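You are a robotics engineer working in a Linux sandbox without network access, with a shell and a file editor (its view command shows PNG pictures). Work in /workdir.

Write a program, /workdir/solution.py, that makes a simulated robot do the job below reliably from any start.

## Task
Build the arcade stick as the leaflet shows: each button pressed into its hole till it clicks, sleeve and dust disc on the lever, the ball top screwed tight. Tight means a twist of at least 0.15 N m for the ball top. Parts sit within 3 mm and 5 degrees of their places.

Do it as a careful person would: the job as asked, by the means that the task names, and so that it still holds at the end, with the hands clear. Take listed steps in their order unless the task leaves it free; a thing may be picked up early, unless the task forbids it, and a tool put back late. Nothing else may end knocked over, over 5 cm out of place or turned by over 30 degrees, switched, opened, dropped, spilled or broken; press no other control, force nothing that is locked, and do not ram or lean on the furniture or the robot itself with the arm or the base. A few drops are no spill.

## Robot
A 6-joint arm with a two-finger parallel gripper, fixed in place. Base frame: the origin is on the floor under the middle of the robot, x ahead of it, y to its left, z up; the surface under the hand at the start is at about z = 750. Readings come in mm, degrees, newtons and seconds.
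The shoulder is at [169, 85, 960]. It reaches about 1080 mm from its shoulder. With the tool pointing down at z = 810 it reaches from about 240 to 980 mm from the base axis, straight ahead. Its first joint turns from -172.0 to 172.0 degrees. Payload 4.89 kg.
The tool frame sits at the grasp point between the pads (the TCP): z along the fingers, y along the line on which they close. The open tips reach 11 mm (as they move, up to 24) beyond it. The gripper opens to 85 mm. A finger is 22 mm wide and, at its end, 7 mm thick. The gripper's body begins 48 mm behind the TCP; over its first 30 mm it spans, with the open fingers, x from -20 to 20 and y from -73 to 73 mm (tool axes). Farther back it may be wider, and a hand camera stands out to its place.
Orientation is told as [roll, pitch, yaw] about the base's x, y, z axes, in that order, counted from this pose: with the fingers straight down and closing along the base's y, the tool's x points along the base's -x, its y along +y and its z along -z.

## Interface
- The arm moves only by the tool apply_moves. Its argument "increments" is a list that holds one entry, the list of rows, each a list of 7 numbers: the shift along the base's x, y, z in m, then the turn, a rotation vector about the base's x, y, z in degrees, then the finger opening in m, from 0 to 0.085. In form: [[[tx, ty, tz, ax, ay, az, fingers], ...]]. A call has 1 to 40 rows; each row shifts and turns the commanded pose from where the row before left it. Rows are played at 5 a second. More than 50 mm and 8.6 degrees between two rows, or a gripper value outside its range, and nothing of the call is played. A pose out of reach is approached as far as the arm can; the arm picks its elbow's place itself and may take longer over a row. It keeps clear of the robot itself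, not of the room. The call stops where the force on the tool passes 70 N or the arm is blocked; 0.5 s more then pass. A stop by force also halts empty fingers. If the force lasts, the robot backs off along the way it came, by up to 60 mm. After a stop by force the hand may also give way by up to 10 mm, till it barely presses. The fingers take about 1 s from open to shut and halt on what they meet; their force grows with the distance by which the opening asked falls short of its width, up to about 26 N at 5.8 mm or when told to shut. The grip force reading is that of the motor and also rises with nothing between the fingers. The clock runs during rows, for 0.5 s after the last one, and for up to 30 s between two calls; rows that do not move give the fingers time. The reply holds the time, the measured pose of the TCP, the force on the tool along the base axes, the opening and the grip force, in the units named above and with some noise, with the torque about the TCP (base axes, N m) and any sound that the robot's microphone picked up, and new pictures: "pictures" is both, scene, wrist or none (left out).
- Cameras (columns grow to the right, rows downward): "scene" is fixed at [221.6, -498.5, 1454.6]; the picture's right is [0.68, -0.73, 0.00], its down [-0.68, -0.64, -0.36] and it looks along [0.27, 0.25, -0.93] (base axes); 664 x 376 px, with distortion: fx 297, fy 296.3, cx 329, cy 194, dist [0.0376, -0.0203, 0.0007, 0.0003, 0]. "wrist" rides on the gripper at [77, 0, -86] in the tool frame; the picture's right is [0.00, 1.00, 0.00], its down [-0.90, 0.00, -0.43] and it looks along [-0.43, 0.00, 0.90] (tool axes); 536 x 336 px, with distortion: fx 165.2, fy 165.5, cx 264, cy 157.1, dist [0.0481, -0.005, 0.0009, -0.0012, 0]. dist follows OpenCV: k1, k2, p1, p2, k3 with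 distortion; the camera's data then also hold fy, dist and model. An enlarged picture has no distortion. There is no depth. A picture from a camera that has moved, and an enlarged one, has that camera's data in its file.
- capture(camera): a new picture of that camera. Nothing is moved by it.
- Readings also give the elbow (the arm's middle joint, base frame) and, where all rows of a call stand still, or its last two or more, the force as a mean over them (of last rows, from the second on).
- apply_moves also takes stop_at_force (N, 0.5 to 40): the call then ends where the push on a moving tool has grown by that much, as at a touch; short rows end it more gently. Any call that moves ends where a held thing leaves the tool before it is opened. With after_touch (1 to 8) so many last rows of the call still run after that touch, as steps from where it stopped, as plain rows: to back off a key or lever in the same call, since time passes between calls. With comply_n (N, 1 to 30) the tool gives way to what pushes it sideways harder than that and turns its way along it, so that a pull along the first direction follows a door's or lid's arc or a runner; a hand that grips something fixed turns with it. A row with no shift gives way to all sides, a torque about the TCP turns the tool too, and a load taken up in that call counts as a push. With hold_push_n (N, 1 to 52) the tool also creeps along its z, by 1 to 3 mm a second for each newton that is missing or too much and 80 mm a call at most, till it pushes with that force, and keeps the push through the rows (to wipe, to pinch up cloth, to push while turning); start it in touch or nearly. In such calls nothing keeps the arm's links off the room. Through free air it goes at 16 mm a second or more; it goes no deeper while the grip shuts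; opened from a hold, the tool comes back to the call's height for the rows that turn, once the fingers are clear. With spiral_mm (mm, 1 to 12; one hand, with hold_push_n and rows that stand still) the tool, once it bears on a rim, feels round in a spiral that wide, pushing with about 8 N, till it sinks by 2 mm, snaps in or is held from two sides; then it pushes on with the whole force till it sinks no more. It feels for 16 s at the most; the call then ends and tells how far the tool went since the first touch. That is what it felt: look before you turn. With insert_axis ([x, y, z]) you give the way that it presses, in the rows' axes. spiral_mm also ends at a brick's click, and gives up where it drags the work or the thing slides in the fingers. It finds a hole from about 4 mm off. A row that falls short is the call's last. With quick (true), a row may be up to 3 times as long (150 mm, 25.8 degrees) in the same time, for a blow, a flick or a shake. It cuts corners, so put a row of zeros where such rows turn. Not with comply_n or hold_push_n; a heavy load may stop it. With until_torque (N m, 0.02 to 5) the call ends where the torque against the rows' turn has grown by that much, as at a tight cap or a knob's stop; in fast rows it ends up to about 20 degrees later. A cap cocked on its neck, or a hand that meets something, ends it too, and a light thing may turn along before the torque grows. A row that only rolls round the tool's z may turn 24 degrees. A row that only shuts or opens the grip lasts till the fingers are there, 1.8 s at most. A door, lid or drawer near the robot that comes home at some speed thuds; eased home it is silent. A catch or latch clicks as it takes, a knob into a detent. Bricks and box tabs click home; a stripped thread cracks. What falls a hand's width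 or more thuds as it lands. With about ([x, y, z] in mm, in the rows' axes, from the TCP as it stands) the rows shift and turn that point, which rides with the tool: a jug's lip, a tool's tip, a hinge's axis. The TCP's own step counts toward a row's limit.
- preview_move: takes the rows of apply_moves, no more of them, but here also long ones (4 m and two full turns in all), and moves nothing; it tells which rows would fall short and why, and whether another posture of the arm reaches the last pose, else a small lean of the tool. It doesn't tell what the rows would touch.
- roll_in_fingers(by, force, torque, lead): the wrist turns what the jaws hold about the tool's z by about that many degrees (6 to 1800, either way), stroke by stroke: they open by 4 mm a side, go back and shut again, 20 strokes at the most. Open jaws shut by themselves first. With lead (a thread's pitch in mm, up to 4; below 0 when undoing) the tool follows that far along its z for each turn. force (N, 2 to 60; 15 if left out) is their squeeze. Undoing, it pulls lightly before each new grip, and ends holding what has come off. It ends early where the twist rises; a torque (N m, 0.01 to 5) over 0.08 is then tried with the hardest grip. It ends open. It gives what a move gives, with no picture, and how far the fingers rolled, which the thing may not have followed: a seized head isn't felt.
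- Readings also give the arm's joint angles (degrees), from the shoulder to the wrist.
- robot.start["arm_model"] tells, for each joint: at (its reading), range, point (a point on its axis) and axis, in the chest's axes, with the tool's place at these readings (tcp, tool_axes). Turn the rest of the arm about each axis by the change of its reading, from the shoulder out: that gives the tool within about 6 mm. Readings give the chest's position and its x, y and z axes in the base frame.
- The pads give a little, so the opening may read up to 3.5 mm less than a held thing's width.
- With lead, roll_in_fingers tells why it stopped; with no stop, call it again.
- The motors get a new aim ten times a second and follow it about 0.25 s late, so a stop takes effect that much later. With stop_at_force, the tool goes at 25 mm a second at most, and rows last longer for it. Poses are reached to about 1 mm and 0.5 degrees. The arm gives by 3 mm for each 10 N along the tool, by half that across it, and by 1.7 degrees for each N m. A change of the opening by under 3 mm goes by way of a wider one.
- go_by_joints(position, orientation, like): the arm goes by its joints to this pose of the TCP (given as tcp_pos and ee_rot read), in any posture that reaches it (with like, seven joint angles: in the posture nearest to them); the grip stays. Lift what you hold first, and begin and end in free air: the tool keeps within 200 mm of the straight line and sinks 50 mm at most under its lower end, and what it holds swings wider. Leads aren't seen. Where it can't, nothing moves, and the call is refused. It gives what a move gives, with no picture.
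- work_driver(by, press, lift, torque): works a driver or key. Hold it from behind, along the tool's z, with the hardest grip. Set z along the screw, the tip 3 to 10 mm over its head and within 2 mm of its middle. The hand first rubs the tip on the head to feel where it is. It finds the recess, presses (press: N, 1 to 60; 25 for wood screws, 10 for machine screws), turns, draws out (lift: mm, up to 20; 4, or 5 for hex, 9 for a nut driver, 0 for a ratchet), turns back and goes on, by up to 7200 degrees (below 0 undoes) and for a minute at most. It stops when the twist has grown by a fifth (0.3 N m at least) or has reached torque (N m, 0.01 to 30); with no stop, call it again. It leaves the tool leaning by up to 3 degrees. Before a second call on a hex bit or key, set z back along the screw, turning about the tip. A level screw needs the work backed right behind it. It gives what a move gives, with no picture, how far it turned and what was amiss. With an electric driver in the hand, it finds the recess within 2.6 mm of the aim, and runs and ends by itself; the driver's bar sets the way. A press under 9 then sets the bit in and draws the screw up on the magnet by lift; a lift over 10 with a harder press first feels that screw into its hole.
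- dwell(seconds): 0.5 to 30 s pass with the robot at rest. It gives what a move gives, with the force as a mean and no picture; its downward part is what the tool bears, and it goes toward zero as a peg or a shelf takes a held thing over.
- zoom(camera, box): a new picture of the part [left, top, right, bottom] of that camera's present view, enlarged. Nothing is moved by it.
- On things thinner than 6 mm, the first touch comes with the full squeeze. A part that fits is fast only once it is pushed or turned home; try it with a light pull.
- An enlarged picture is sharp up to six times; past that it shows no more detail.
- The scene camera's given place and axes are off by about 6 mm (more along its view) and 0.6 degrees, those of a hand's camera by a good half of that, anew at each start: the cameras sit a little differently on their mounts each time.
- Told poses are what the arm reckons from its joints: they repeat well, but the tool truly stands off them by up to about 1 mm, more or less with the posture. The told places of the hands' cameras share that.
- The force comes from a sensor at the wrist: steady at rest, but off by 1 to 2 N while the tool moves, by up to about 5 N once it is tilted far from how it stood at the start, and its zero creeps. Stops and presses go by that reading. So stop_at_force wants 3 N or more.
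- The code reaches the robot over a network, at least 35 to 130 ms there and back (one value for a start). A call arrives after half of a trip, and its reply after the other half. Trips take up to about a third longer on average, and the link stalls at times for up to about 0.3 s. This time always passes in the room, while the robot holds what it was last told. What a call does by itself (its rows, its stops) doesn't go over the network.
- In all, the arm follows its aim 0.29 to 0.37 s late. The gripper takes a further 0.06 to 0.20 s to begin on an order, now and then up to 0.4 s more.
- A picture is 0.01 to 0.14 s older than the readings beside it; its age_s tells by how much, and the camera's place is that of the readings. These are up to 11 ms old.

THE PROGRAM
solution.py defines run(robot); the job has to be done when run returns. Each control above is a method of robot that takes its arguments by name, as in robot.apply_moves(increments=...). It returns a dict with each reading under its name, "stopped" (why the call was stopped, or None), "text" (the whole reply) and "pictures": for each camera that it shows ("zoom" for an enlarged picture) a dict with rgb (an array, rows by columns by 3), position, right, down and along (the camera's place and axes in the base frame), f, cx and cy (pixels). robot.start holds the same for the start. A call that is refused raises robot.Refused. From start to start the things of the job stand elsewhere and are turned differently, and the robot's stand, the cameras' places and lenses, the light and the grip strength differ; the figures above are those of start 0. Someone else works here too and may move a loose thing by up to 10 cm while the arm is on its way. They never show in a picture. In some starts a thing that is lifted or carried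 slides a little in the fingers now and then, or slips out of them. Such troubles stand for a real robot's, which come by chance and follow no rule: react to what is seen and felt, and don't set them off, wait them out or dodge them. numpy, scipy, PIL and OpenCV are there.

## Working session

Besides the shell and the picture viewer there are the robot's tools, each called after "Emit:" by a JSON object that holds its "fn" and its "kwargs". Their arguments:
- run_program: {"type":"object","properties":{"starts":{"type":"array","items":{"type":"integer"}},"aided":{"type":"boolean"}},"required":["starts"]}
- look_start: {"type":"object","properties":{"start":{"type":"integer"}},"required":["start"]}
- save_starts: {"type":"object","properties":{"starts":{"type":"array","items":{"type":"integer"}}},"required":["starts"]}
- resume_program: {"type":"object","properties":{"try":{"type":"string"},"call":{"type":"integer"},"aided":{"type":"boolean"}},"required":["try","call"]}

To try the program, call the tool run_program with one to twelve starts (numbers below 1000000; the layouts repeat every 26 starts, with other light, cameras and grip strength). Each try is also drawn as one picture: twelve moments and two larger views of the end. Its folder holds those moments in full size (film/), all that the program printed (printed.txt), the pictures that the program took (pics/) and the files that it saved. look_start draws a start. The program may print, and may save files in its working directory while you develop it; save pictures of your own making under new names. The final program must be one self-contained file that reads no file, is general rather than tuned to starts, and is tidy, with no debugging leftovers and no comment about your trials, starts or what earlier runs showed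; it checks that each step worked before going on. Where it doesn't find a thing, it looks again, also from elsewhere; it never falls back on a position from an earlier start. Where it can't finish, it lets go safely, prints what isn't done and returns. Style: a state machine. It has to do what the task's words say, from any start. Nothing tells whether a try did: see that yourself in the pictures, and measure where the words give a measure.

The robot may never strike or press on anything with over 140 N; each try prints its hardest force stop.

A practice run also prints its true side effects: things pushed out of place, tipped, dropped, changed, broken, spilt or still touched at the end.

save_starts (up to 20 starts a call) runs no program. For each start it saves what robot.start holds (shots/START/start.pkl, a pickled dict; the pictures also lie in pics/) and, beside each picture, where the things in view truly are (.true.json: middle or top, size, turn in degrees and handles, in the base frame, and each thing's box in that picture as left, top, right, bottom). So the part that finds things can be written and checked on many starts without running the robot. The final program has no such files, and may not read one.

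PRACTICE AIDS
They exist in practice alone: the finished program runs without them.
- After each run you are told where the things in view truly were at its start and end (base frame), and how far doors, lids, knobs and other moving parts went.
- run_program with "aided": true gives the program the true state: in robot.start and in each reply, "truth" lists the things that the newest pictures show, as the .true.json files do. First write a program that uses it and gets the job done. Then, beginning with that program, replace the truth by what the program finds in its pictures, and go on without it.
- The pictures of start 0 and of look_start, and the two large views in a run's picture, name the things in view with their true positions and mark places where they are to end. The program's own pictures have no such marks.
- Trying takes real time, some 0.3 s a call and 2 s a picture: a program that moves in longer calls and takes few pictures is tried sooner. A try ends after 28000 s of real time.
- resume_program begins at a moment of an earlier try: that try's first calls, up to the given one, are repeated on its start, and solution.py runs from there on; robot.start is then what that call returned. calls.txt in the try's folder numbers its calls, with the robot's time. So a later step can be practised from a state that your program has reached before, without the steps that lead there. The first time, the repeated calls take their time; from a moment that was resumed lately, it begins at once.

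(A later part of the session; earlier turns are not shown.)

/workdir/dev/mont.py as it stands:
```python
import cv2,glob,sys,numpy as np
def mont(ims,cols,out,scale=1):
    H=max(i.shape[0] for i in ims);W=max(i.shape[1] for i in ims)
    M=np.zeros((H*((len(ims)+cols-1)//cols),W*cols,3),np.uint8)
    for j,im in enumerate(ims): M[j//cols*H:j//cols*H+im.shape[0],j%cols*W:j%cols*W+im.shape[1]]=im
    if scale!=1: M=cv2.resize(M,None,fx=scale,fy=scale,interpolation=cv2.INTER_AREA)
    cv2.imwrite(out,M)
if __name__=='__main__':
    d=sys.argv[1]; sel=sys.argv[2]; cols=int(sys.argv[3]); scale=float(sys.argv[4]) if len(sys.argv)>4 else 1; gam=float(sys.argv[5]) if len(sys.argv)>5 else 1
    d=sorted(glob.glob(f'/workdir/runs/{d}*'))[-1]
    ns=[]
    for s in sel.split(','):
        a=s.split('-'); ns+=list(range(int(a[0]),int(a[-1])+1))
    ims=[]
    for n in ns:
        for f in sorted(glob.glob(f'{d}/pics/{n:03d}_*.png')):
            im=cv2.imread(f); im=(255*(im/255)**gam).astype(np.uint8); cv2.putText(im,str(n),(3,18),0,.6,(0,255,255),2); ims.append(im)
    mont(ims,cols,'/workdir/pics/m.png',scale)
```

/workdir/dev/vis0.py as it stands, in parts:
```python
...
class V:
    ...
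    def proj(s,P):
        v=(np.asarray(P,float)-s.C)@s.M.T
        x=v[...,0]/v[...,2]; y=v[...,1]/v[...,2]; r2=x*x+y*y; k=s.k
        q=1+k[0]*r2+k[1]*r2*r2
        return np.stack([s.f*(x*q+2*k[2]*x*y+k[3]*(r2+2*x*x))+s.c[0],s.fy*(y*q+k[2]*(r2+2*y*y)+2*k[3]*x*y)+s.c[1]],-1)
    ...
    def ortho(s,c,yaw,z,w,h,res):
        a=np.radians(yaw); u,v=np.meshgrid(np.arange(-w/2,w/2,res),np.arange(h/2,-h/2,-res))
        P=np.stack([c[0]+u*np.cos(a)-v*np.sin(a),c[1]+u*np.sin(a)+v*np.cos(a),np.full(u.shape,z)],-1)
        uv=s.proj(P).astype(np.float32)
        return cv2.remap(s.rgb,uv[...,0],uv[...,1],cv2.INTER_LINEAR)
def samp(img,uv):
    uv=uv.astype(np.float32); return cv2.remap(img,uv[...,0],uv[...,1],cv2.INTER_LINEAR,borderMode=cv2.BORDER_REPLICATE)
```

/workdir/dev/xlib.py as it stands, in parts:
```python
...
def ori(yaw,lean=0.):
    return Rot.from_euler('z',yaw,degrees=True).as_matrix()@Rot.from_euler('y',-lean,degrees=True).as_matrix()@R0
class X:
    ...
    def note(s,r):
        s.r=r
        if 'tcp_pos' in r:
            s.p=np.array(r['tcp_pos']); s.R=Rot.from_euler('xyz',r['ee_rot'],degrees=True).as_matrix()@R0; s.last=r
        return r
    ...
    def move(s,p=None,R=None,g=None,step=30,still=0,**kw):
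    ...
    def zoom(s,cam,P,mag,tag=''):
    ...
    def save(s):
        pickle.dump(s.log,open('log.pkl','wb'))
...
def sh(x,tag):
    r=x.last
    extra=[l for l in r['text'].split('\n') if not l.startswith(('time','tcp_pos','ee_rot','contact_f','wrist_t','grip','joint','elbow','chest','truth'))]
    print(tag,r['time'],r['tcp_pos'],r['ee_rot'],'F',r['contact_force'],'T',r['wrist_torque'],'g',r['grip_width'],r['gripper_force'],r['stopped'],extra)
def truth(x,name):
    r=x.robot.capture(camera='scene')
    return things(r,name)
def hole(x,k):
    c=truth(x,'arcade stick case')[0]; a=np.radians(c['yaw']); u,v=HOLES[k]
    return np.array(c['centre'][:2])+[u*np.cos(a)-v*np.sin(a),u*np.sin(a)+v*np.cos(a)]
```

View /workdir/pics/m.png

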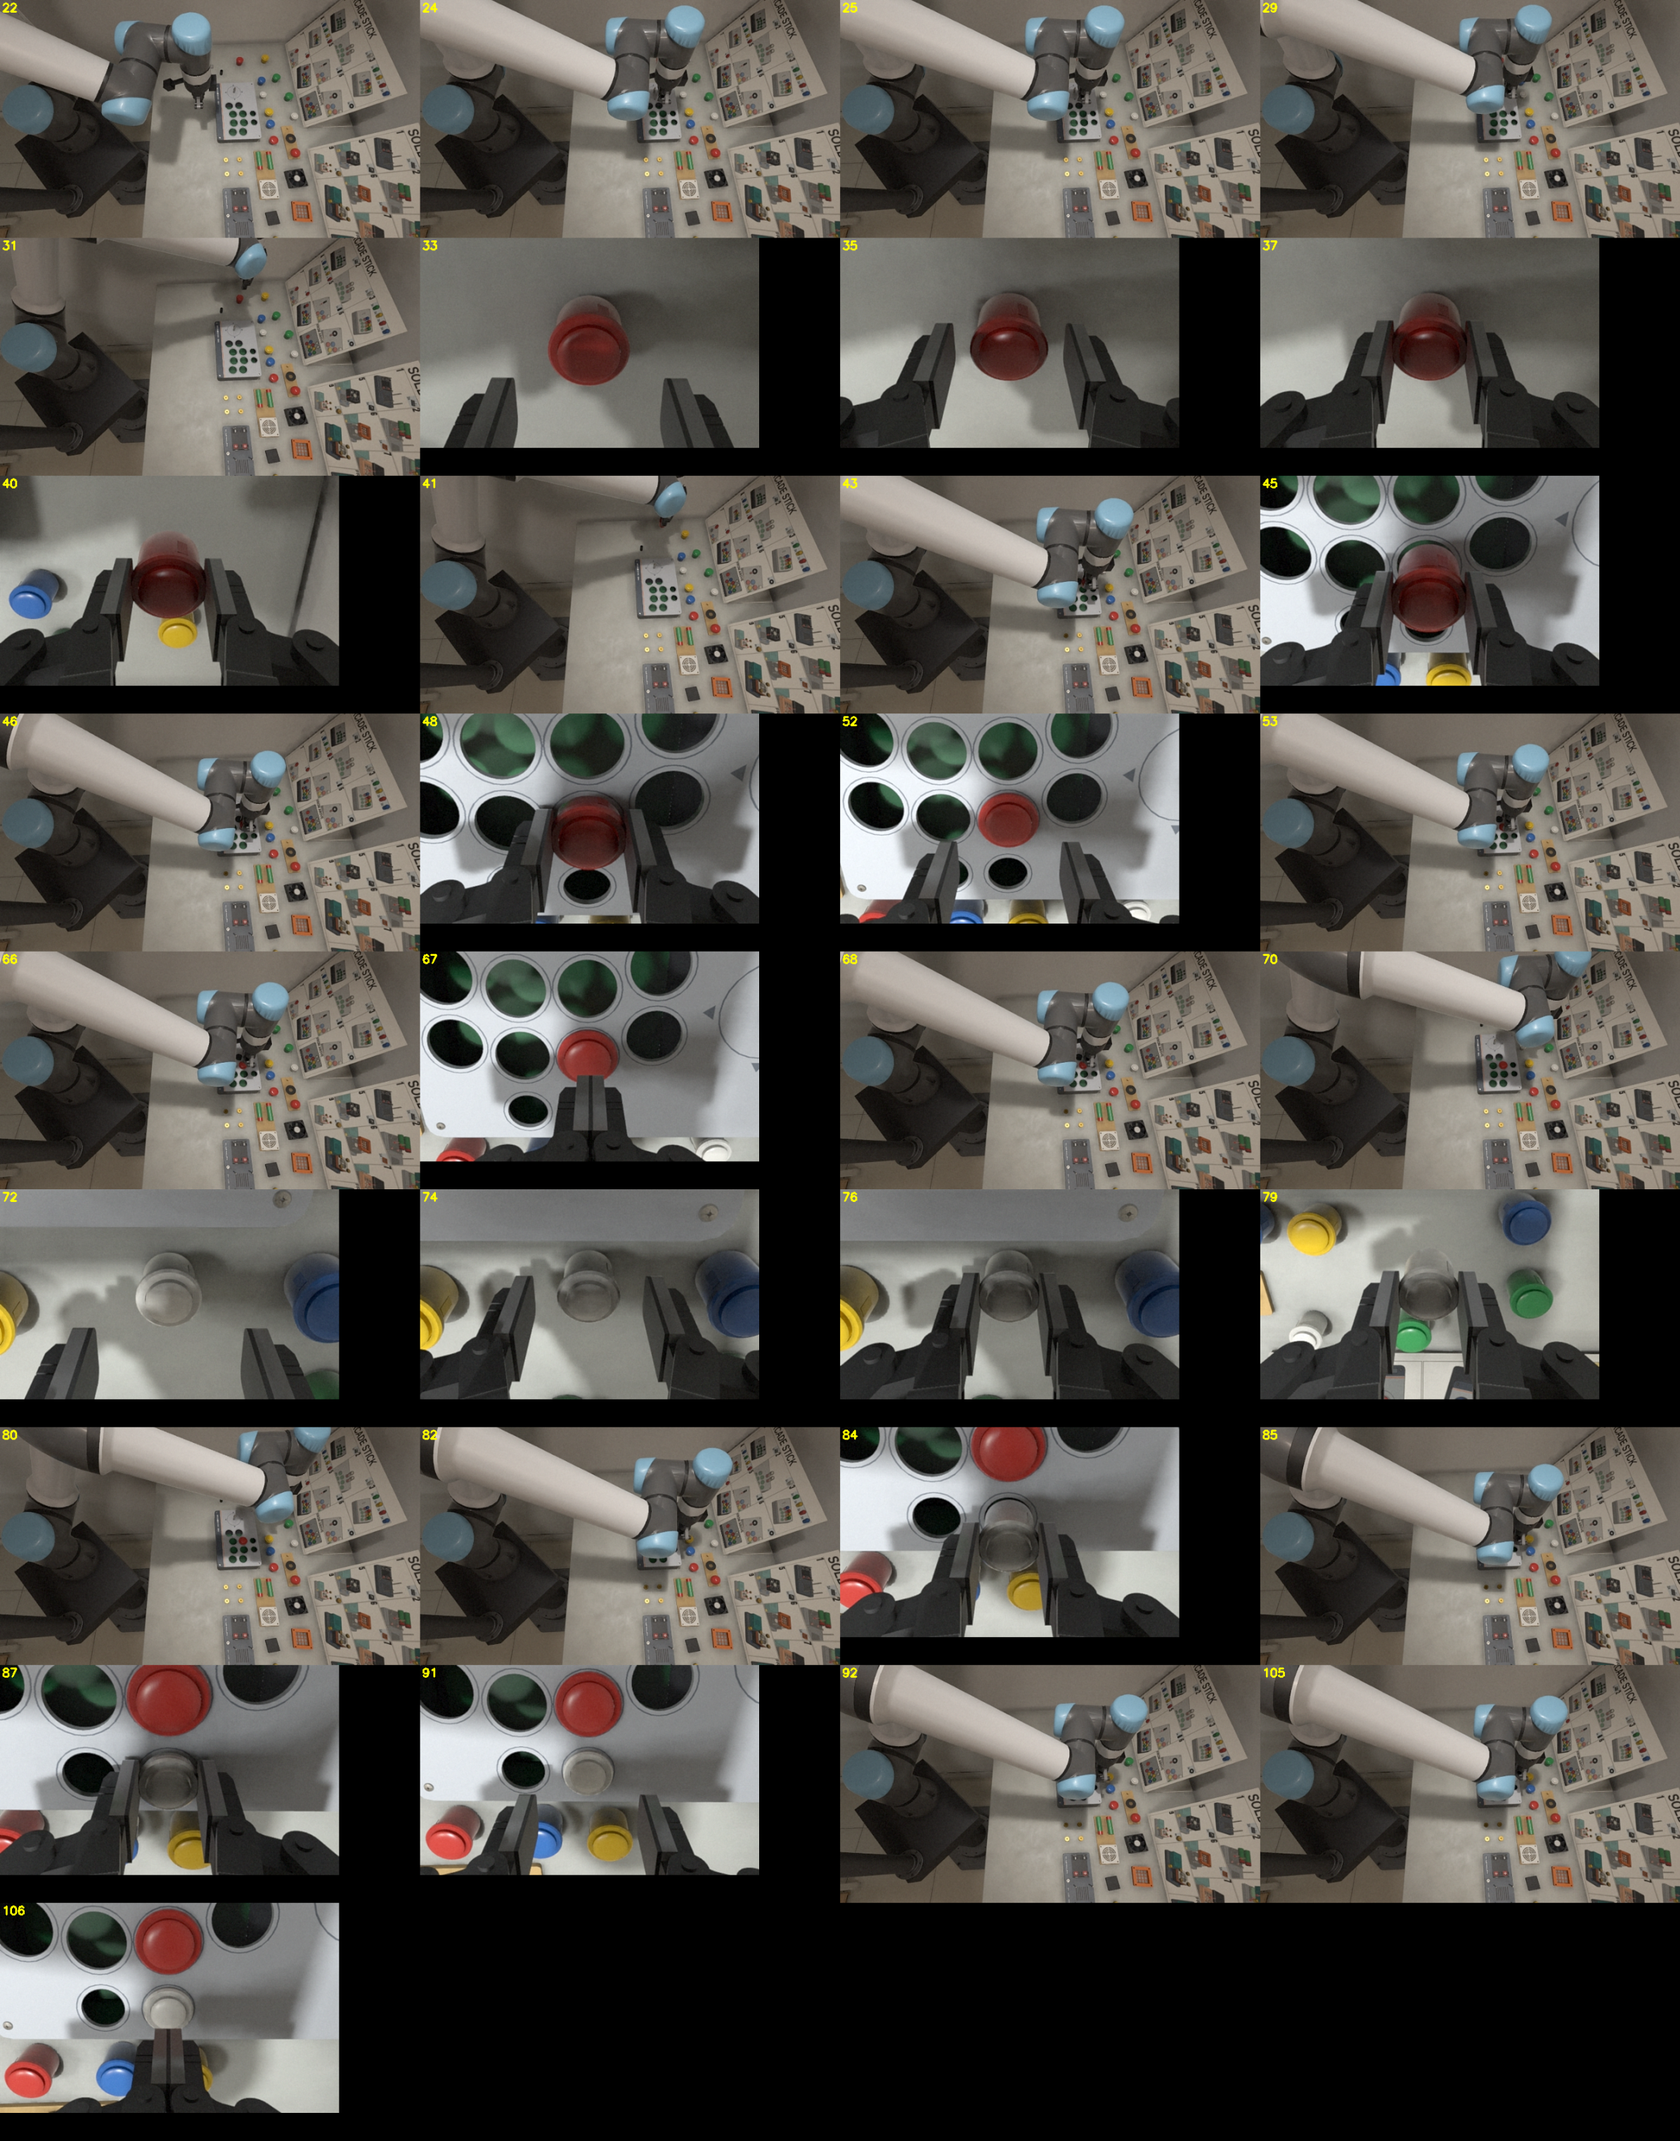

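```bash
cd /workdir && sed -i 's/^def truth(x,name):/def truth(x,name):\n    r=x.robot.zoom(camera="wrist",box=[0,0,536,336])\n    return things(r,name) or things(x.robot.capture(camera="scene"),name)\ndef truth_(x,name):/' dev/xlib.py && sed -i "s/'g',r\['grip_width'\],r\['gripper_force'\],r\['stopped'\],extra)/'g',r['grip_width'],r['gripper_force'],[e[:150] for e in extra])/" dev/xlib.py && cat > dev/e3.py <<'EOF'
def tr(x,name):
    t=truth(x,name)[0]; print('   ',name,t['centre'],t['yaw'],t['tilt'],t['foot_top_z']); return np.array(t['centre'][:2])
def run(robot):
    x=X(robot)
    R=ori(-45)
    h=hole(x,'lever')
    x.move([*(h+[-10,10]),880],ori(-45,30),g=60,still=2); x.zoom('wrist',[*h,820],6,'lever')
    x.move([*h,880],R)
    for name,g,zg,z1,z2 in(('lever sleeve',30,782,872,834),('dust disc',52,782,862,823),('ball top',50,783,868,850)):
        p=tr(x,name)
        x.move([*p,880],R,g=g); p=tr(x,name)
        x.move([*(p+[30,-30]),830],R,still=1); x.zoom('wrist',[*p,765],5,'pre')
        x.move([*p,820],R,still=1)
        x.move([*p,zg],R,still=1); x.zoom('wrist',[*p,765],4,'at')
        x.move(g=0); sh(x,'grip')
        x.move([*p,890],R,still=1); sh(x,'lift'); x.zoom('wrist',x.p+[0,0,-20],4,'held')
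        if name=='dust disc':
            x.move([*(p+[60,-60]),860],R,still=1); x.zoom('wrist',[*p,760],5,'stand');x.move([*p,890],R)
        x.move([*h,890],R);h=hole(x,'lever'); x.move([*h,z1],R,still=1); x.zoom('wrist',x.p+[0,0,-30],4,'over'); tr(x,name)
        x.move([*h,z2],R,step=2,stop_at_force=5); sh(x,'down'); tr(x,name)
        if name!='ball top':
            if x.p[2]>z2+3:
                x.move(still=4,hold_push_n=6,spiral_mm=3); sh(x,'spiral'); tr(x,name)
            x.zoom('wrist',x.p+[0,0,-30],4,'in')
            x.move(g=g); x.move([*h,890],still=1); x.zoom('wrist',[*h,810],5,'rel'); tr(x,name)
    x.zoom('wrist',x.p+[0,0,-20],4,'in')
    for i in range(4):
        x.note(robot.roll_in_fingers(by=720,force=20,torque=0.25,lead=1.0)); sh(x,'roll'); print(x.r['text'][-400:]); tr(x,'ball top')
        if 'twist' in x.r['text']: break
    x.g=x.last['grip_width']
    x.zoom('wrist',x.p+[0,0,-20],4,'in')
    x.move(x.p+[0,0,50],g=50); x.zoom('wrist',[*h,830],4,'end')
    x.save()
EOF
cat dev/xlib.py dev/e3.py > solution.py
cat > dev/ml.py <<'EOF'
import sys,glob,pickle,cv2,numpy as np
sys.path.insert(0,'/workdir/dev')
from mont import mont
d=sorted(glob.glob(f'/workdir/runs/{sys.argv[1]}*'))[-1]
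L=pickle.load(open(d+'/log.pkl','rb'))
cols=int(sys.argv[2]); sc=float(sys.argv[3]); tags=sys.argv[4].split(',') if len(sys.argv)>4 else None
ims=[]
for i,l in enumerate(L):
    if tags and l['tag'] not in tags and str(i) not in tags: continue
    im=(255*(l['pic']['rgb'][...,::-1]/255)**.7).astype(np.uint8).copy(); cv2.putText(im,f"{i} {l['tag']}",(3,18),0,.6,(0,255,255),2); ims.append(im)
mont(ims,cols,'/workdir/pics/m.png',sc)
EOF
```

```text
(no output)
```

Emit:
{"fn": "run_program", "kwargs": {"starts": [0], "aided": true}}

```text
start 0: the program ran to its end; ended at 199 s after 81 calls; force stops 0; side effects: none; picture: runs/007_start0/film.png
truly, at the start (base frame, mm): arcade stick case middle [525.0, -362.0, 792.0], turned -135.0 degrees; lever sleeve middle [635.0, -190.0, 762.0], turned -47.0 degrees; dust disc middle [585.0, -584.0, 764.0], turned -133.0 degrees; blue arcade button middle [578.0, -493.0, 766.0], turned -132.0 degrees; red arcade button middle [733.0, -212.0, 766.0], turned -69.0 degrees; yellow arcade button middle [820.0, -287.0, 766.0], turned 83.0 degrees; green arcade button middle [769.0, -384.0, 766.0], turned 109.0 degrees; red arcade button middle [532.0, -540.0, 766.0], turned 19.0 degrees; yellow arcade button middle [615.0, -458.0, 766.0], turned 50.0 degrees; green arcade button middle [729.0, -476.0, 766.0], turned -42.0 degrees; blue arcade button middle [714.0, -347.0, 766.0], turned 13.0 degrees; small white button middle [664.0, -393.0, 764.0], turned 78.0 degrees; small white button middle [669.0, -542.0, 764.0], turned -159.0 degrees; ball top middle [547.0, -626.0, 772.0], turned -133.0 degrees; thumb nut middle [356.0, -457.0, 756.0], turned -135.0 degrees; thumb nut middle [392.0, -492.0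, 756.0], turned -135.0 degrees
truly, at the end (base frame, mm): arcade stick case middle [525.0, -362.0, 792.0], turned -135.0 degrees; lever sleeve middle [575.0, -305.0, 812.0], turned -53.0 degrees; dust disc middle [575.0, -304.0, 801.0], turned -133.0 degrees; blue arcade button middle [578.0, -493.0, 766.0], turned -132.0 degrees; red arcade button middle [733.0, -212.0, 766.0], turned -69.0 degrees; yellow arcade button middle [820.0, -287.0, 766.0], turned 83.0 degrees; green arcade button middle [769.0, -384.0, 766.0], turned 109.0 degrees; red arcade button middle [532.0, -540.0, 766.0], turned 19.0 degrees; yellow arcade button middle [615.0, -458.0, 766.0], turned 50.0 degrees; green arcade button middle [729.0, -476.0, 766.0], turned -42.0 degrees; blue arcade button middle [714.0, -347.0, 766.0], turned 13.0 degrees; small white button middle [664.0, -393.0, 764.0], turned 78.0 degrees; small white button middle [669.0, -542.0, 764.0], turned -159.0 degrees; ball top middle [575.0, -305.0, 842.0], turned -151.0 degrees; thumb nut middle [392.0, -492.0, 756.0], turned -135.0 degrees; thumb nut middle [356.0, -457.0, 756.0], turned -135.0 degrees
force: [0.18, -0.19, -0.07]']
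lift 64.1 [546.9, -625.3, 889.1] [-0.2, 0.0, -45.1] F [0.5, -0.7, -0.8] T [0.12, 0.05, -0.01] g 34.4 25.7 []
    ball top [575.0, -304.0, 857.0] -133.0 0 [841.0, 874.0]
down 71.1 [576.1, -306.0, 857.0] [-0.3, 0.2, -44.7] F [0.7, -0.1, 0.2] T [-0.09, 0.02, 0.01] g 34.4 25.5 ["stopped in row 8: the force on the tool changed by as much as was asked; the commanded pose now lies on the row's line, as far along as the tool got"]
    ball top [575.0, -305.0, 846.0] -133.0 0 [829.0, 862.0]
roll 125.5 [575.7, -305.5, 854.8] [-0.7, 0.3, -44.1] F [0.7, 0.1, 0.0] T [-0.02, 0.08, -0.01] g 51.1 0.0 ['mean force: [0.72, 0.1, -0.07]', 'fingers rolled: 720.0', 'strokes: 6']
5.7, -305.5, 854.8]
ee_rot: [-0.7, 0.3, -44.1]
contact_force: [0.7, 0.1, 0.0]
mean force: [0.72, 0.1, -0.07]
wrist_torque: [-0.02, 0.08, -0.01]
grip_width: 51.1
gripper_force: 0.0
joint angles: [-43.2, 25.3, 0.0, 103.8, 128.8, 90.7, 0.8]
elbow: [197.0, -118.9, 1344.1]
chest position: [-0.0, 0.1, 960.0]
chest axes: [[1.0, 0.0, 0.0], [0.0, 1.0, 0.0], [0.0, 0.0, 1.0]]
fingers rolled: 720.0
strokes: 6
    ball top [575.0, -305.0, 844.0] -132.0 0 [827.0, 860.0]
roll 183.5 [575.5, -305.0, 853.1] [-0.6, 0.5, -43.9] F [-0.1, 0.8, 0.2] T [-0.11, -0.03, -0.01] g 51.1 0.0 ['mean force: [0.16, 0.44, -0.16]', 'fingers rolled: 720.0', 'strokes: 6']
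, -305.0, 853.1]
ee_rot: [-0.6, 0.5, -43.9]
contact_force: [-0.1, 0.8, 0.2]
mean force: [0.16, 0.44, -0.16]
wrist_torque: [-0.11, -0.03, -0.01]
grip_width: 51.1
gripper_force: 0.0
joint angles: [-43.3, 25.5, 0.0, 103.7, 128.7, 90.6, 0.6]
elbow: [198.0, -120.0, 1344.1]
chest position: [-0.0, 0.1, 960.0]
chest axes: [[1.0, 0.0, 0.0], [0.0, 1.0, 0.0], [0.0, 0.0, 1.0]]
fingers rolled: 720.0
strokes: 6
    ball top [575.0, -305.0, 842.0] -132.0 0 [825.0, 858.0]
roll 197.1 [575.6, -305.1, 853.4] [-0.7, 0.4, -62.1] F [0.7, 0.1, 0.5] T [-0.04, 0.11, 0.0] g 51.1 0.0 ['mean force: [0.81, 0.18, 0.46]', 'fingers rolled: 8.0', 'strokes: 2', 'stopped: the twist at the wrist rose to the torque asked for']
ce: [0.7, 0.1, 0.5]
mean force: [0.81, 0.18, 0.46]
wrist_torque: [-0.04, 0.11, 0.0]
grip_width: 51.1
gripper_force: 0.0
joint angles: [-43.3, 25.5, 0.0, 103.6, 128.5, 90.5, 18.7]
elbow: [198.0, -120.0, 1344.1]
chest position: [-0.0, 0.1, 960.0]
chest axes: [[1.0, 0.0, 0.0], [0.0, 1.0, 0.0], [0.0, 0.0, 1.0]]
fingers rolled: 8.0
strokes: 2
stopped: the twist at the wrist rose to the torque asked for
    ball top [575.0, -305.0, 842.0] -151.0 0 [825.0, 858.0]
```

```bash
cd /workdir && head -32 runs/007_start0/printed.txt | cut -c1-330; python3 dev/ml.py 007 4 0.85
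```

```text
    lever sleeve [635.0, -190.0, 762.0] -47.0 0 [750.0, 775.0]
    lever sleeve [635.0, -190.0, 762.0] -47.0 0 [750.0, 775.0]
grip 12.6 [635.1, -189.9, 781.9] [-0.2, 0.0, -44.9] F [0.6, 0.0, 0.3] T [0.04, 0.08, 0.0] g 13.7 25.6 ['mean force: [0.51, 0.16, 0.3]']
lift 14.3 [634.8, -189.9, 890.4] [0.3, 0.0, -44.9] F [0.6, 0.0, 0.0] T [0.01, 0.08, -0.01] g 13.7 25.7 []
    lever sleeve [576.0, -304.0, 852.0] -47.0 0 [840.0, 865.0]
down 22.4 [576.1, -305.4, 833.3] [-0.2, 0.0, -45.5] F [-1.1, -2.0, 0.7] T [-0.11, 0.11, 0.0] g 13.7 26.1 []
    lever sleeve [576.0, -305.0, 814.0] -47.0 0 [801.0, 826.0]
    lever sleeve [576.0, -305.0, 812.0] -54.0 0 [800.0, 825.0]
    dust disc [585.0, -584.0, 764.0] -133.0 0 [763.0, 765.0]
    dust disc [585.0, -584.0, 764.0] -133.0 0 [763.0, 765.0]
grip 35.1 [585.4, -584.0, 782.3] [0.0, 0.0, -45.1] F [0.5, 0.6, 0.2] T [-0.08, 0.08, 0.01] g 37.9 26.0 ['mean force: [0.32, 0.39, 0.02]']
lift 36.9 [584.8, -582.9, 889.9] [0.0, 0.0, -45.1] F [0.4, -0.1, -0.2] T [0.02, 0.04, -0.03] g 37.9 26.1 []
    dust disc [576.0, -305.0, 843.0] -132.0 0 [842.0, 844.0]
down 49.6 [575.7, -304.9, 823.9] [0.0, -0.1, -45.1] F [0.4, 0.0, 0.0] T [0.03, 0.06, 0.01] g 37.9 25.6 []
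    dust disc [576.0, -305.0, 806.0] -133.0 0 [805.0, 807.0]
    dust disc [576.0, -305.0, 801.0] -133.0 0 [800.0, 802.0]
    ball top [547.0, -626.0, 772.0] -133.0 0 [755.0, 788.0]
    ball top [547.0, -626.0, 772.0] -133.0 0 [755.0, 788.0]
grip 62.4 [547.5, -626.2, 782.7] [-0.2, 0.0, -44.7] F [0.1, -0.4, 0.4] T [0.09, -0.01, 0.0] g 34.4 26.3 ['mean force: [0.18, -0.19, -0.07]']
lift 64.1 [546.9, -625.3, 889.1] [-0.2, 0.0, -45.1] F [0.5, -0.7, -0.8] T [0.12, 0.05, -0.01] g 34.4 25.7 []
    ball top [575.0, -304.0, 857.0] -133.0 0 [841.0, 874.0]
down 71.1 [576.1, -306.0, 857.0] [-0.3, 0.2, -44.7] F [0.7, -0.1, 0.2] T [-0.09, 0.02, 0.01] g 34.4 25.5 ["stopped in row 8: the force on the tool changed by as much as was asked; the commanded pose now lies on the row's line, as far along as the tool got"]
    ball top [575.0, -305.0, 846.0] -133.0 0 [829.0, 862.0]
roll 125.5 [575.7, -305.5, 854.8] [-0.7, 0.3, -44.1] F [0.7, 0.1, 0.0] T [-0.02, 0.08, -0.01] g 51.1 0.0 ['mean force: [0.72, 0.1, -0.07]', 'fingers rolled: 720.0', 'strokes: 6']
5.7, -305.5, 854.8]
ee_rot: [-0.7, 0.3, -44.1]
contact_force: [0.7, 0.1, 0.0]
mean force: [0.72, 0.1, -0.07]
wrist_torque: [-0.02, 0.08, -0.01]
grip_width: 51.1
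gripper_force: 0.0
joint angles: [-43.2, 25.3, 0.0, 103.8, 128.8, 90.7, 0.8]
```

View /workdir/pics/m.png

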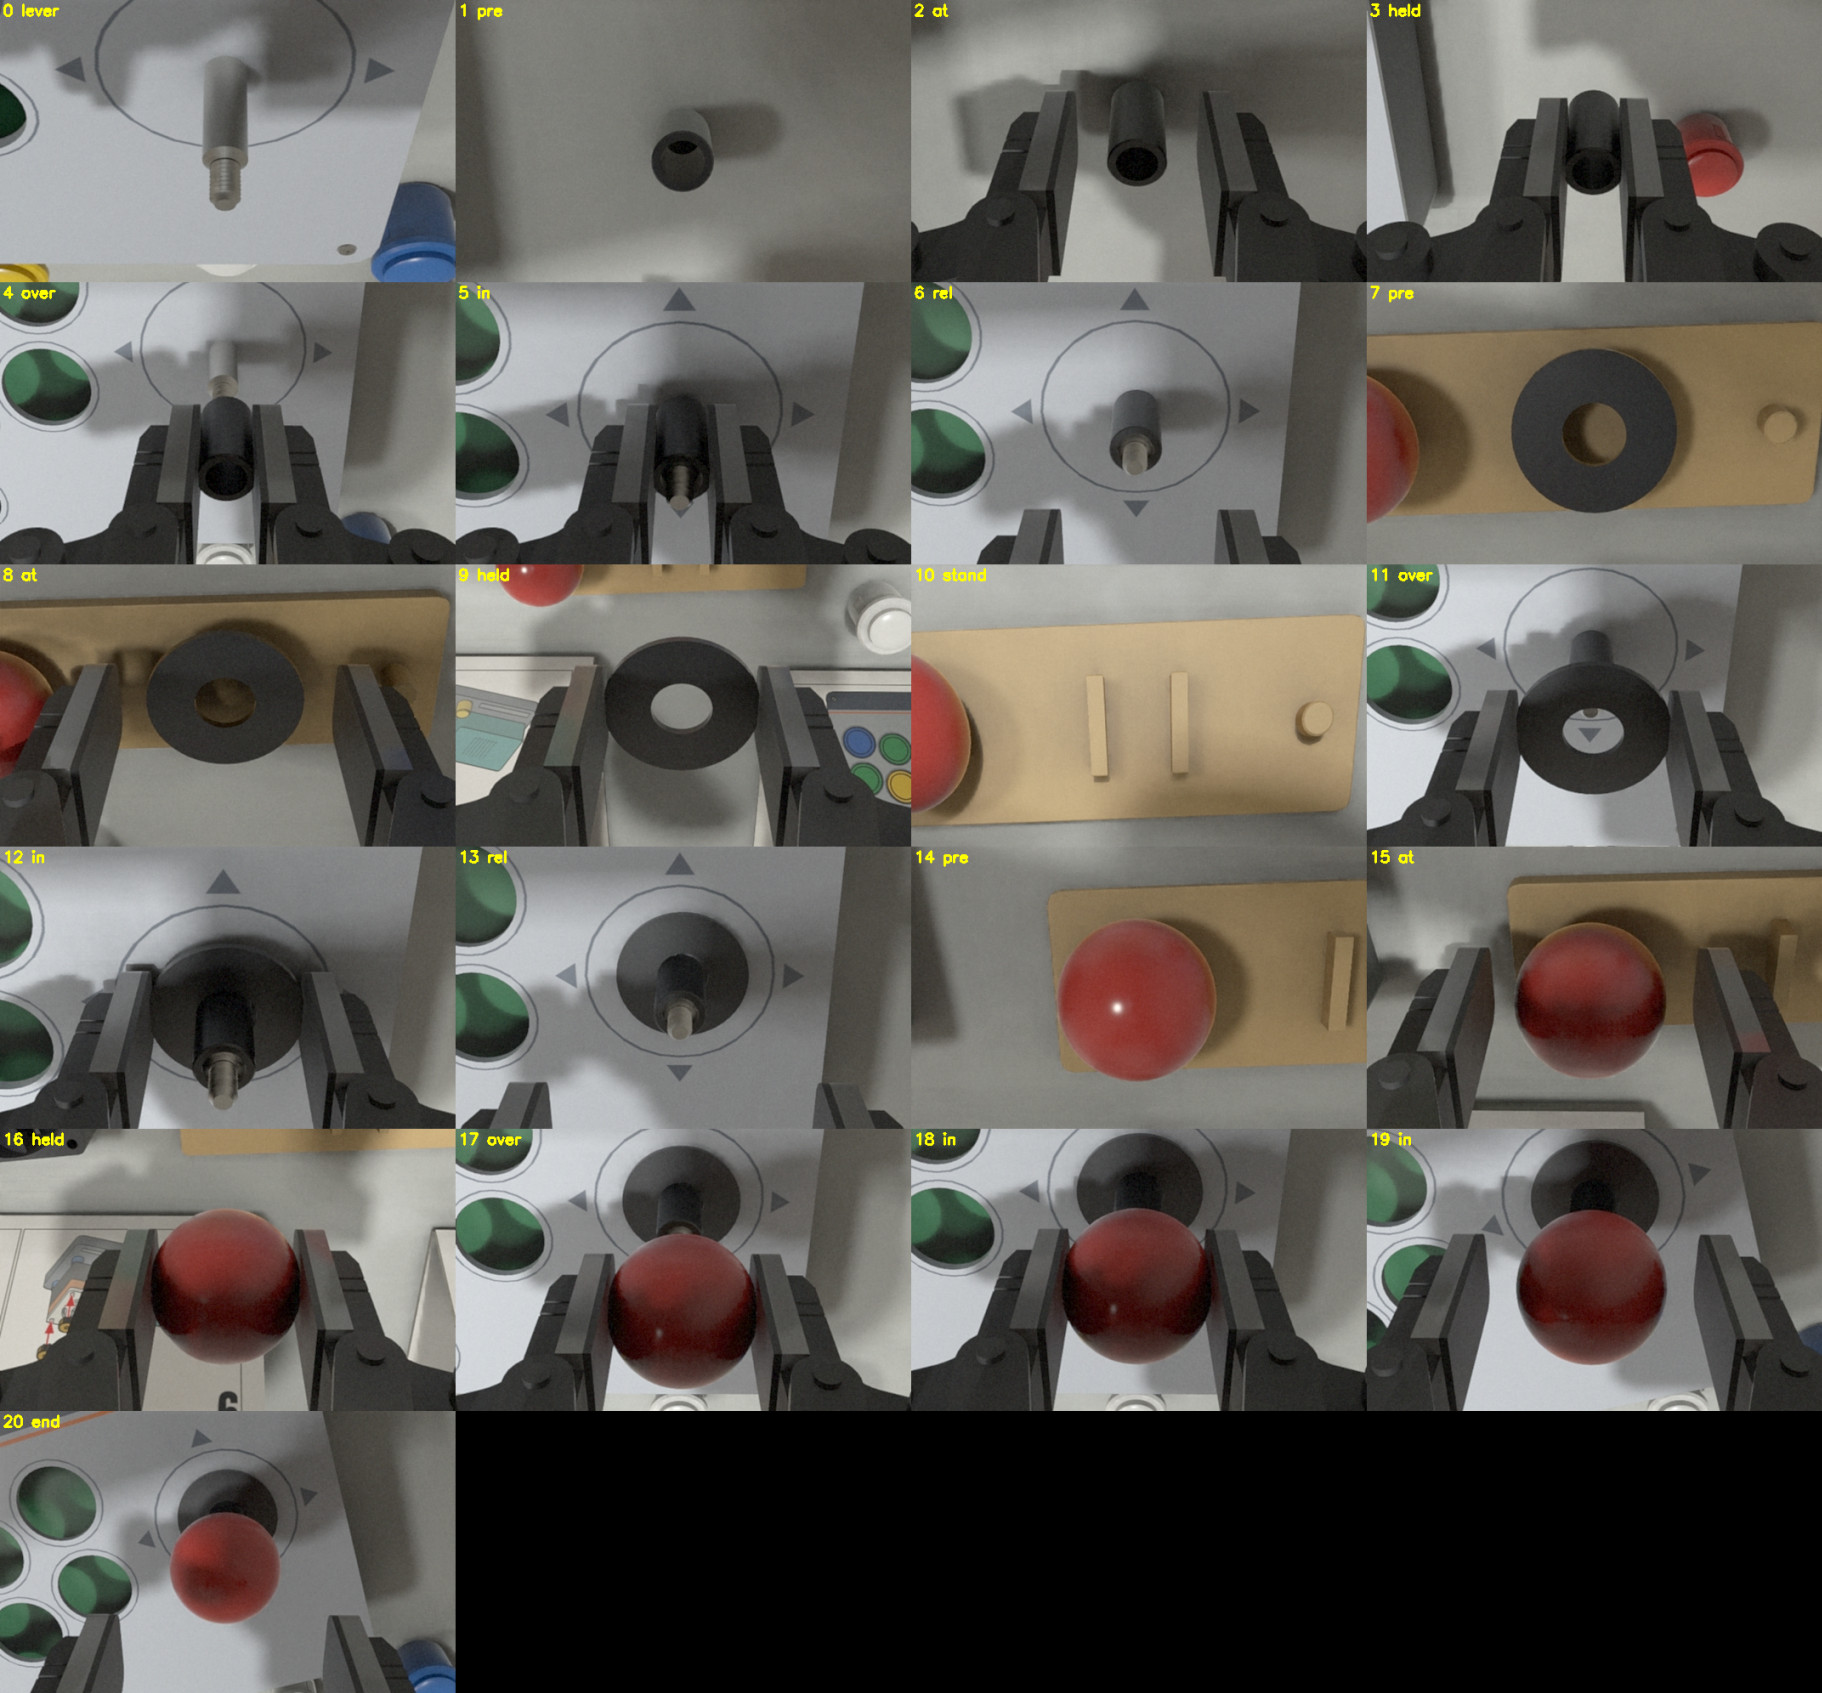

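```bash
cd /workdir && cat > /tmp/a.py <<'EOF'
import sys,json; sys.path.insert(0,'/workdir/dev')
from vis0 import *; from mont import mont
L=pickle.load(open('/workdir/runs/005_start4/log.pkl','rb'))
ims=[]
for l,ax in zip(L[:3],(0,1,1)):
    v=V(l['pic'])
    u,w=np.meshgrid(np.arange(-130,130,.5),np.arange(-260,40,.5))
    P=l['p']+u[...,None]*l['R'][:,ax]+w[...,None]*l['R'][:,2]
    im=(255*(samp(v.rgb,v.proj(P))[...,::-1]/255)**.55).astype(np.uint8).copy()
    for a in range(-120,130,20):
        cv2.line(im,((a+130)*2,0),((a+130)*2,600),(0,0,255) if a==0 else (0,200,200),1); cv2.putText(im,str(a),((a+130)*2-12,595),0,.35,(255,0,0))
    for a in range(-240,40,20):
        cv2.line(im,(0,(a+260)*2),(520,(a+260)*2),(0,0,255) if a==0 else (0,200,200),1); cv2.putText(im,str(a),(0,(a+260)*2),0,.35,(255,0,0))
    ims.append(im)
for n in('028','032'):
    p=json.load(open(f'/workdir/runs/005_start4/pics/{n}_wrist.json')); p['rgb']=cv2.imread(f'/workdir/runs/005_start4/pics/{n}_wrist.png')[...,::-1].copy()
    v=V(p); im=v.ortho([822-100,261+200],-90,750,1040,1000,2)[...,::-1].copy()
    for a in range(-700,400,100): cv2.line(im,((a+720)//2,0),((a+720)//2,500),(0,200,200)); cv2.putText(im,str(a),((a+720)//2,495),0,.35,(255,0,0))
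    for a in range(-500,400,100): cv2.line(im,(0,(400-a)//2),(520,(400-a)//2),(0,200,200)); cv2.putText(im,str(a),(0,(400-a)//2),0,.35,(255,0,0))
    ims.append(im)
mont(ims,3,'/workdir/pics/m.png')
EOF
python3 /tmp/a.py
```

```text
(no output)
```

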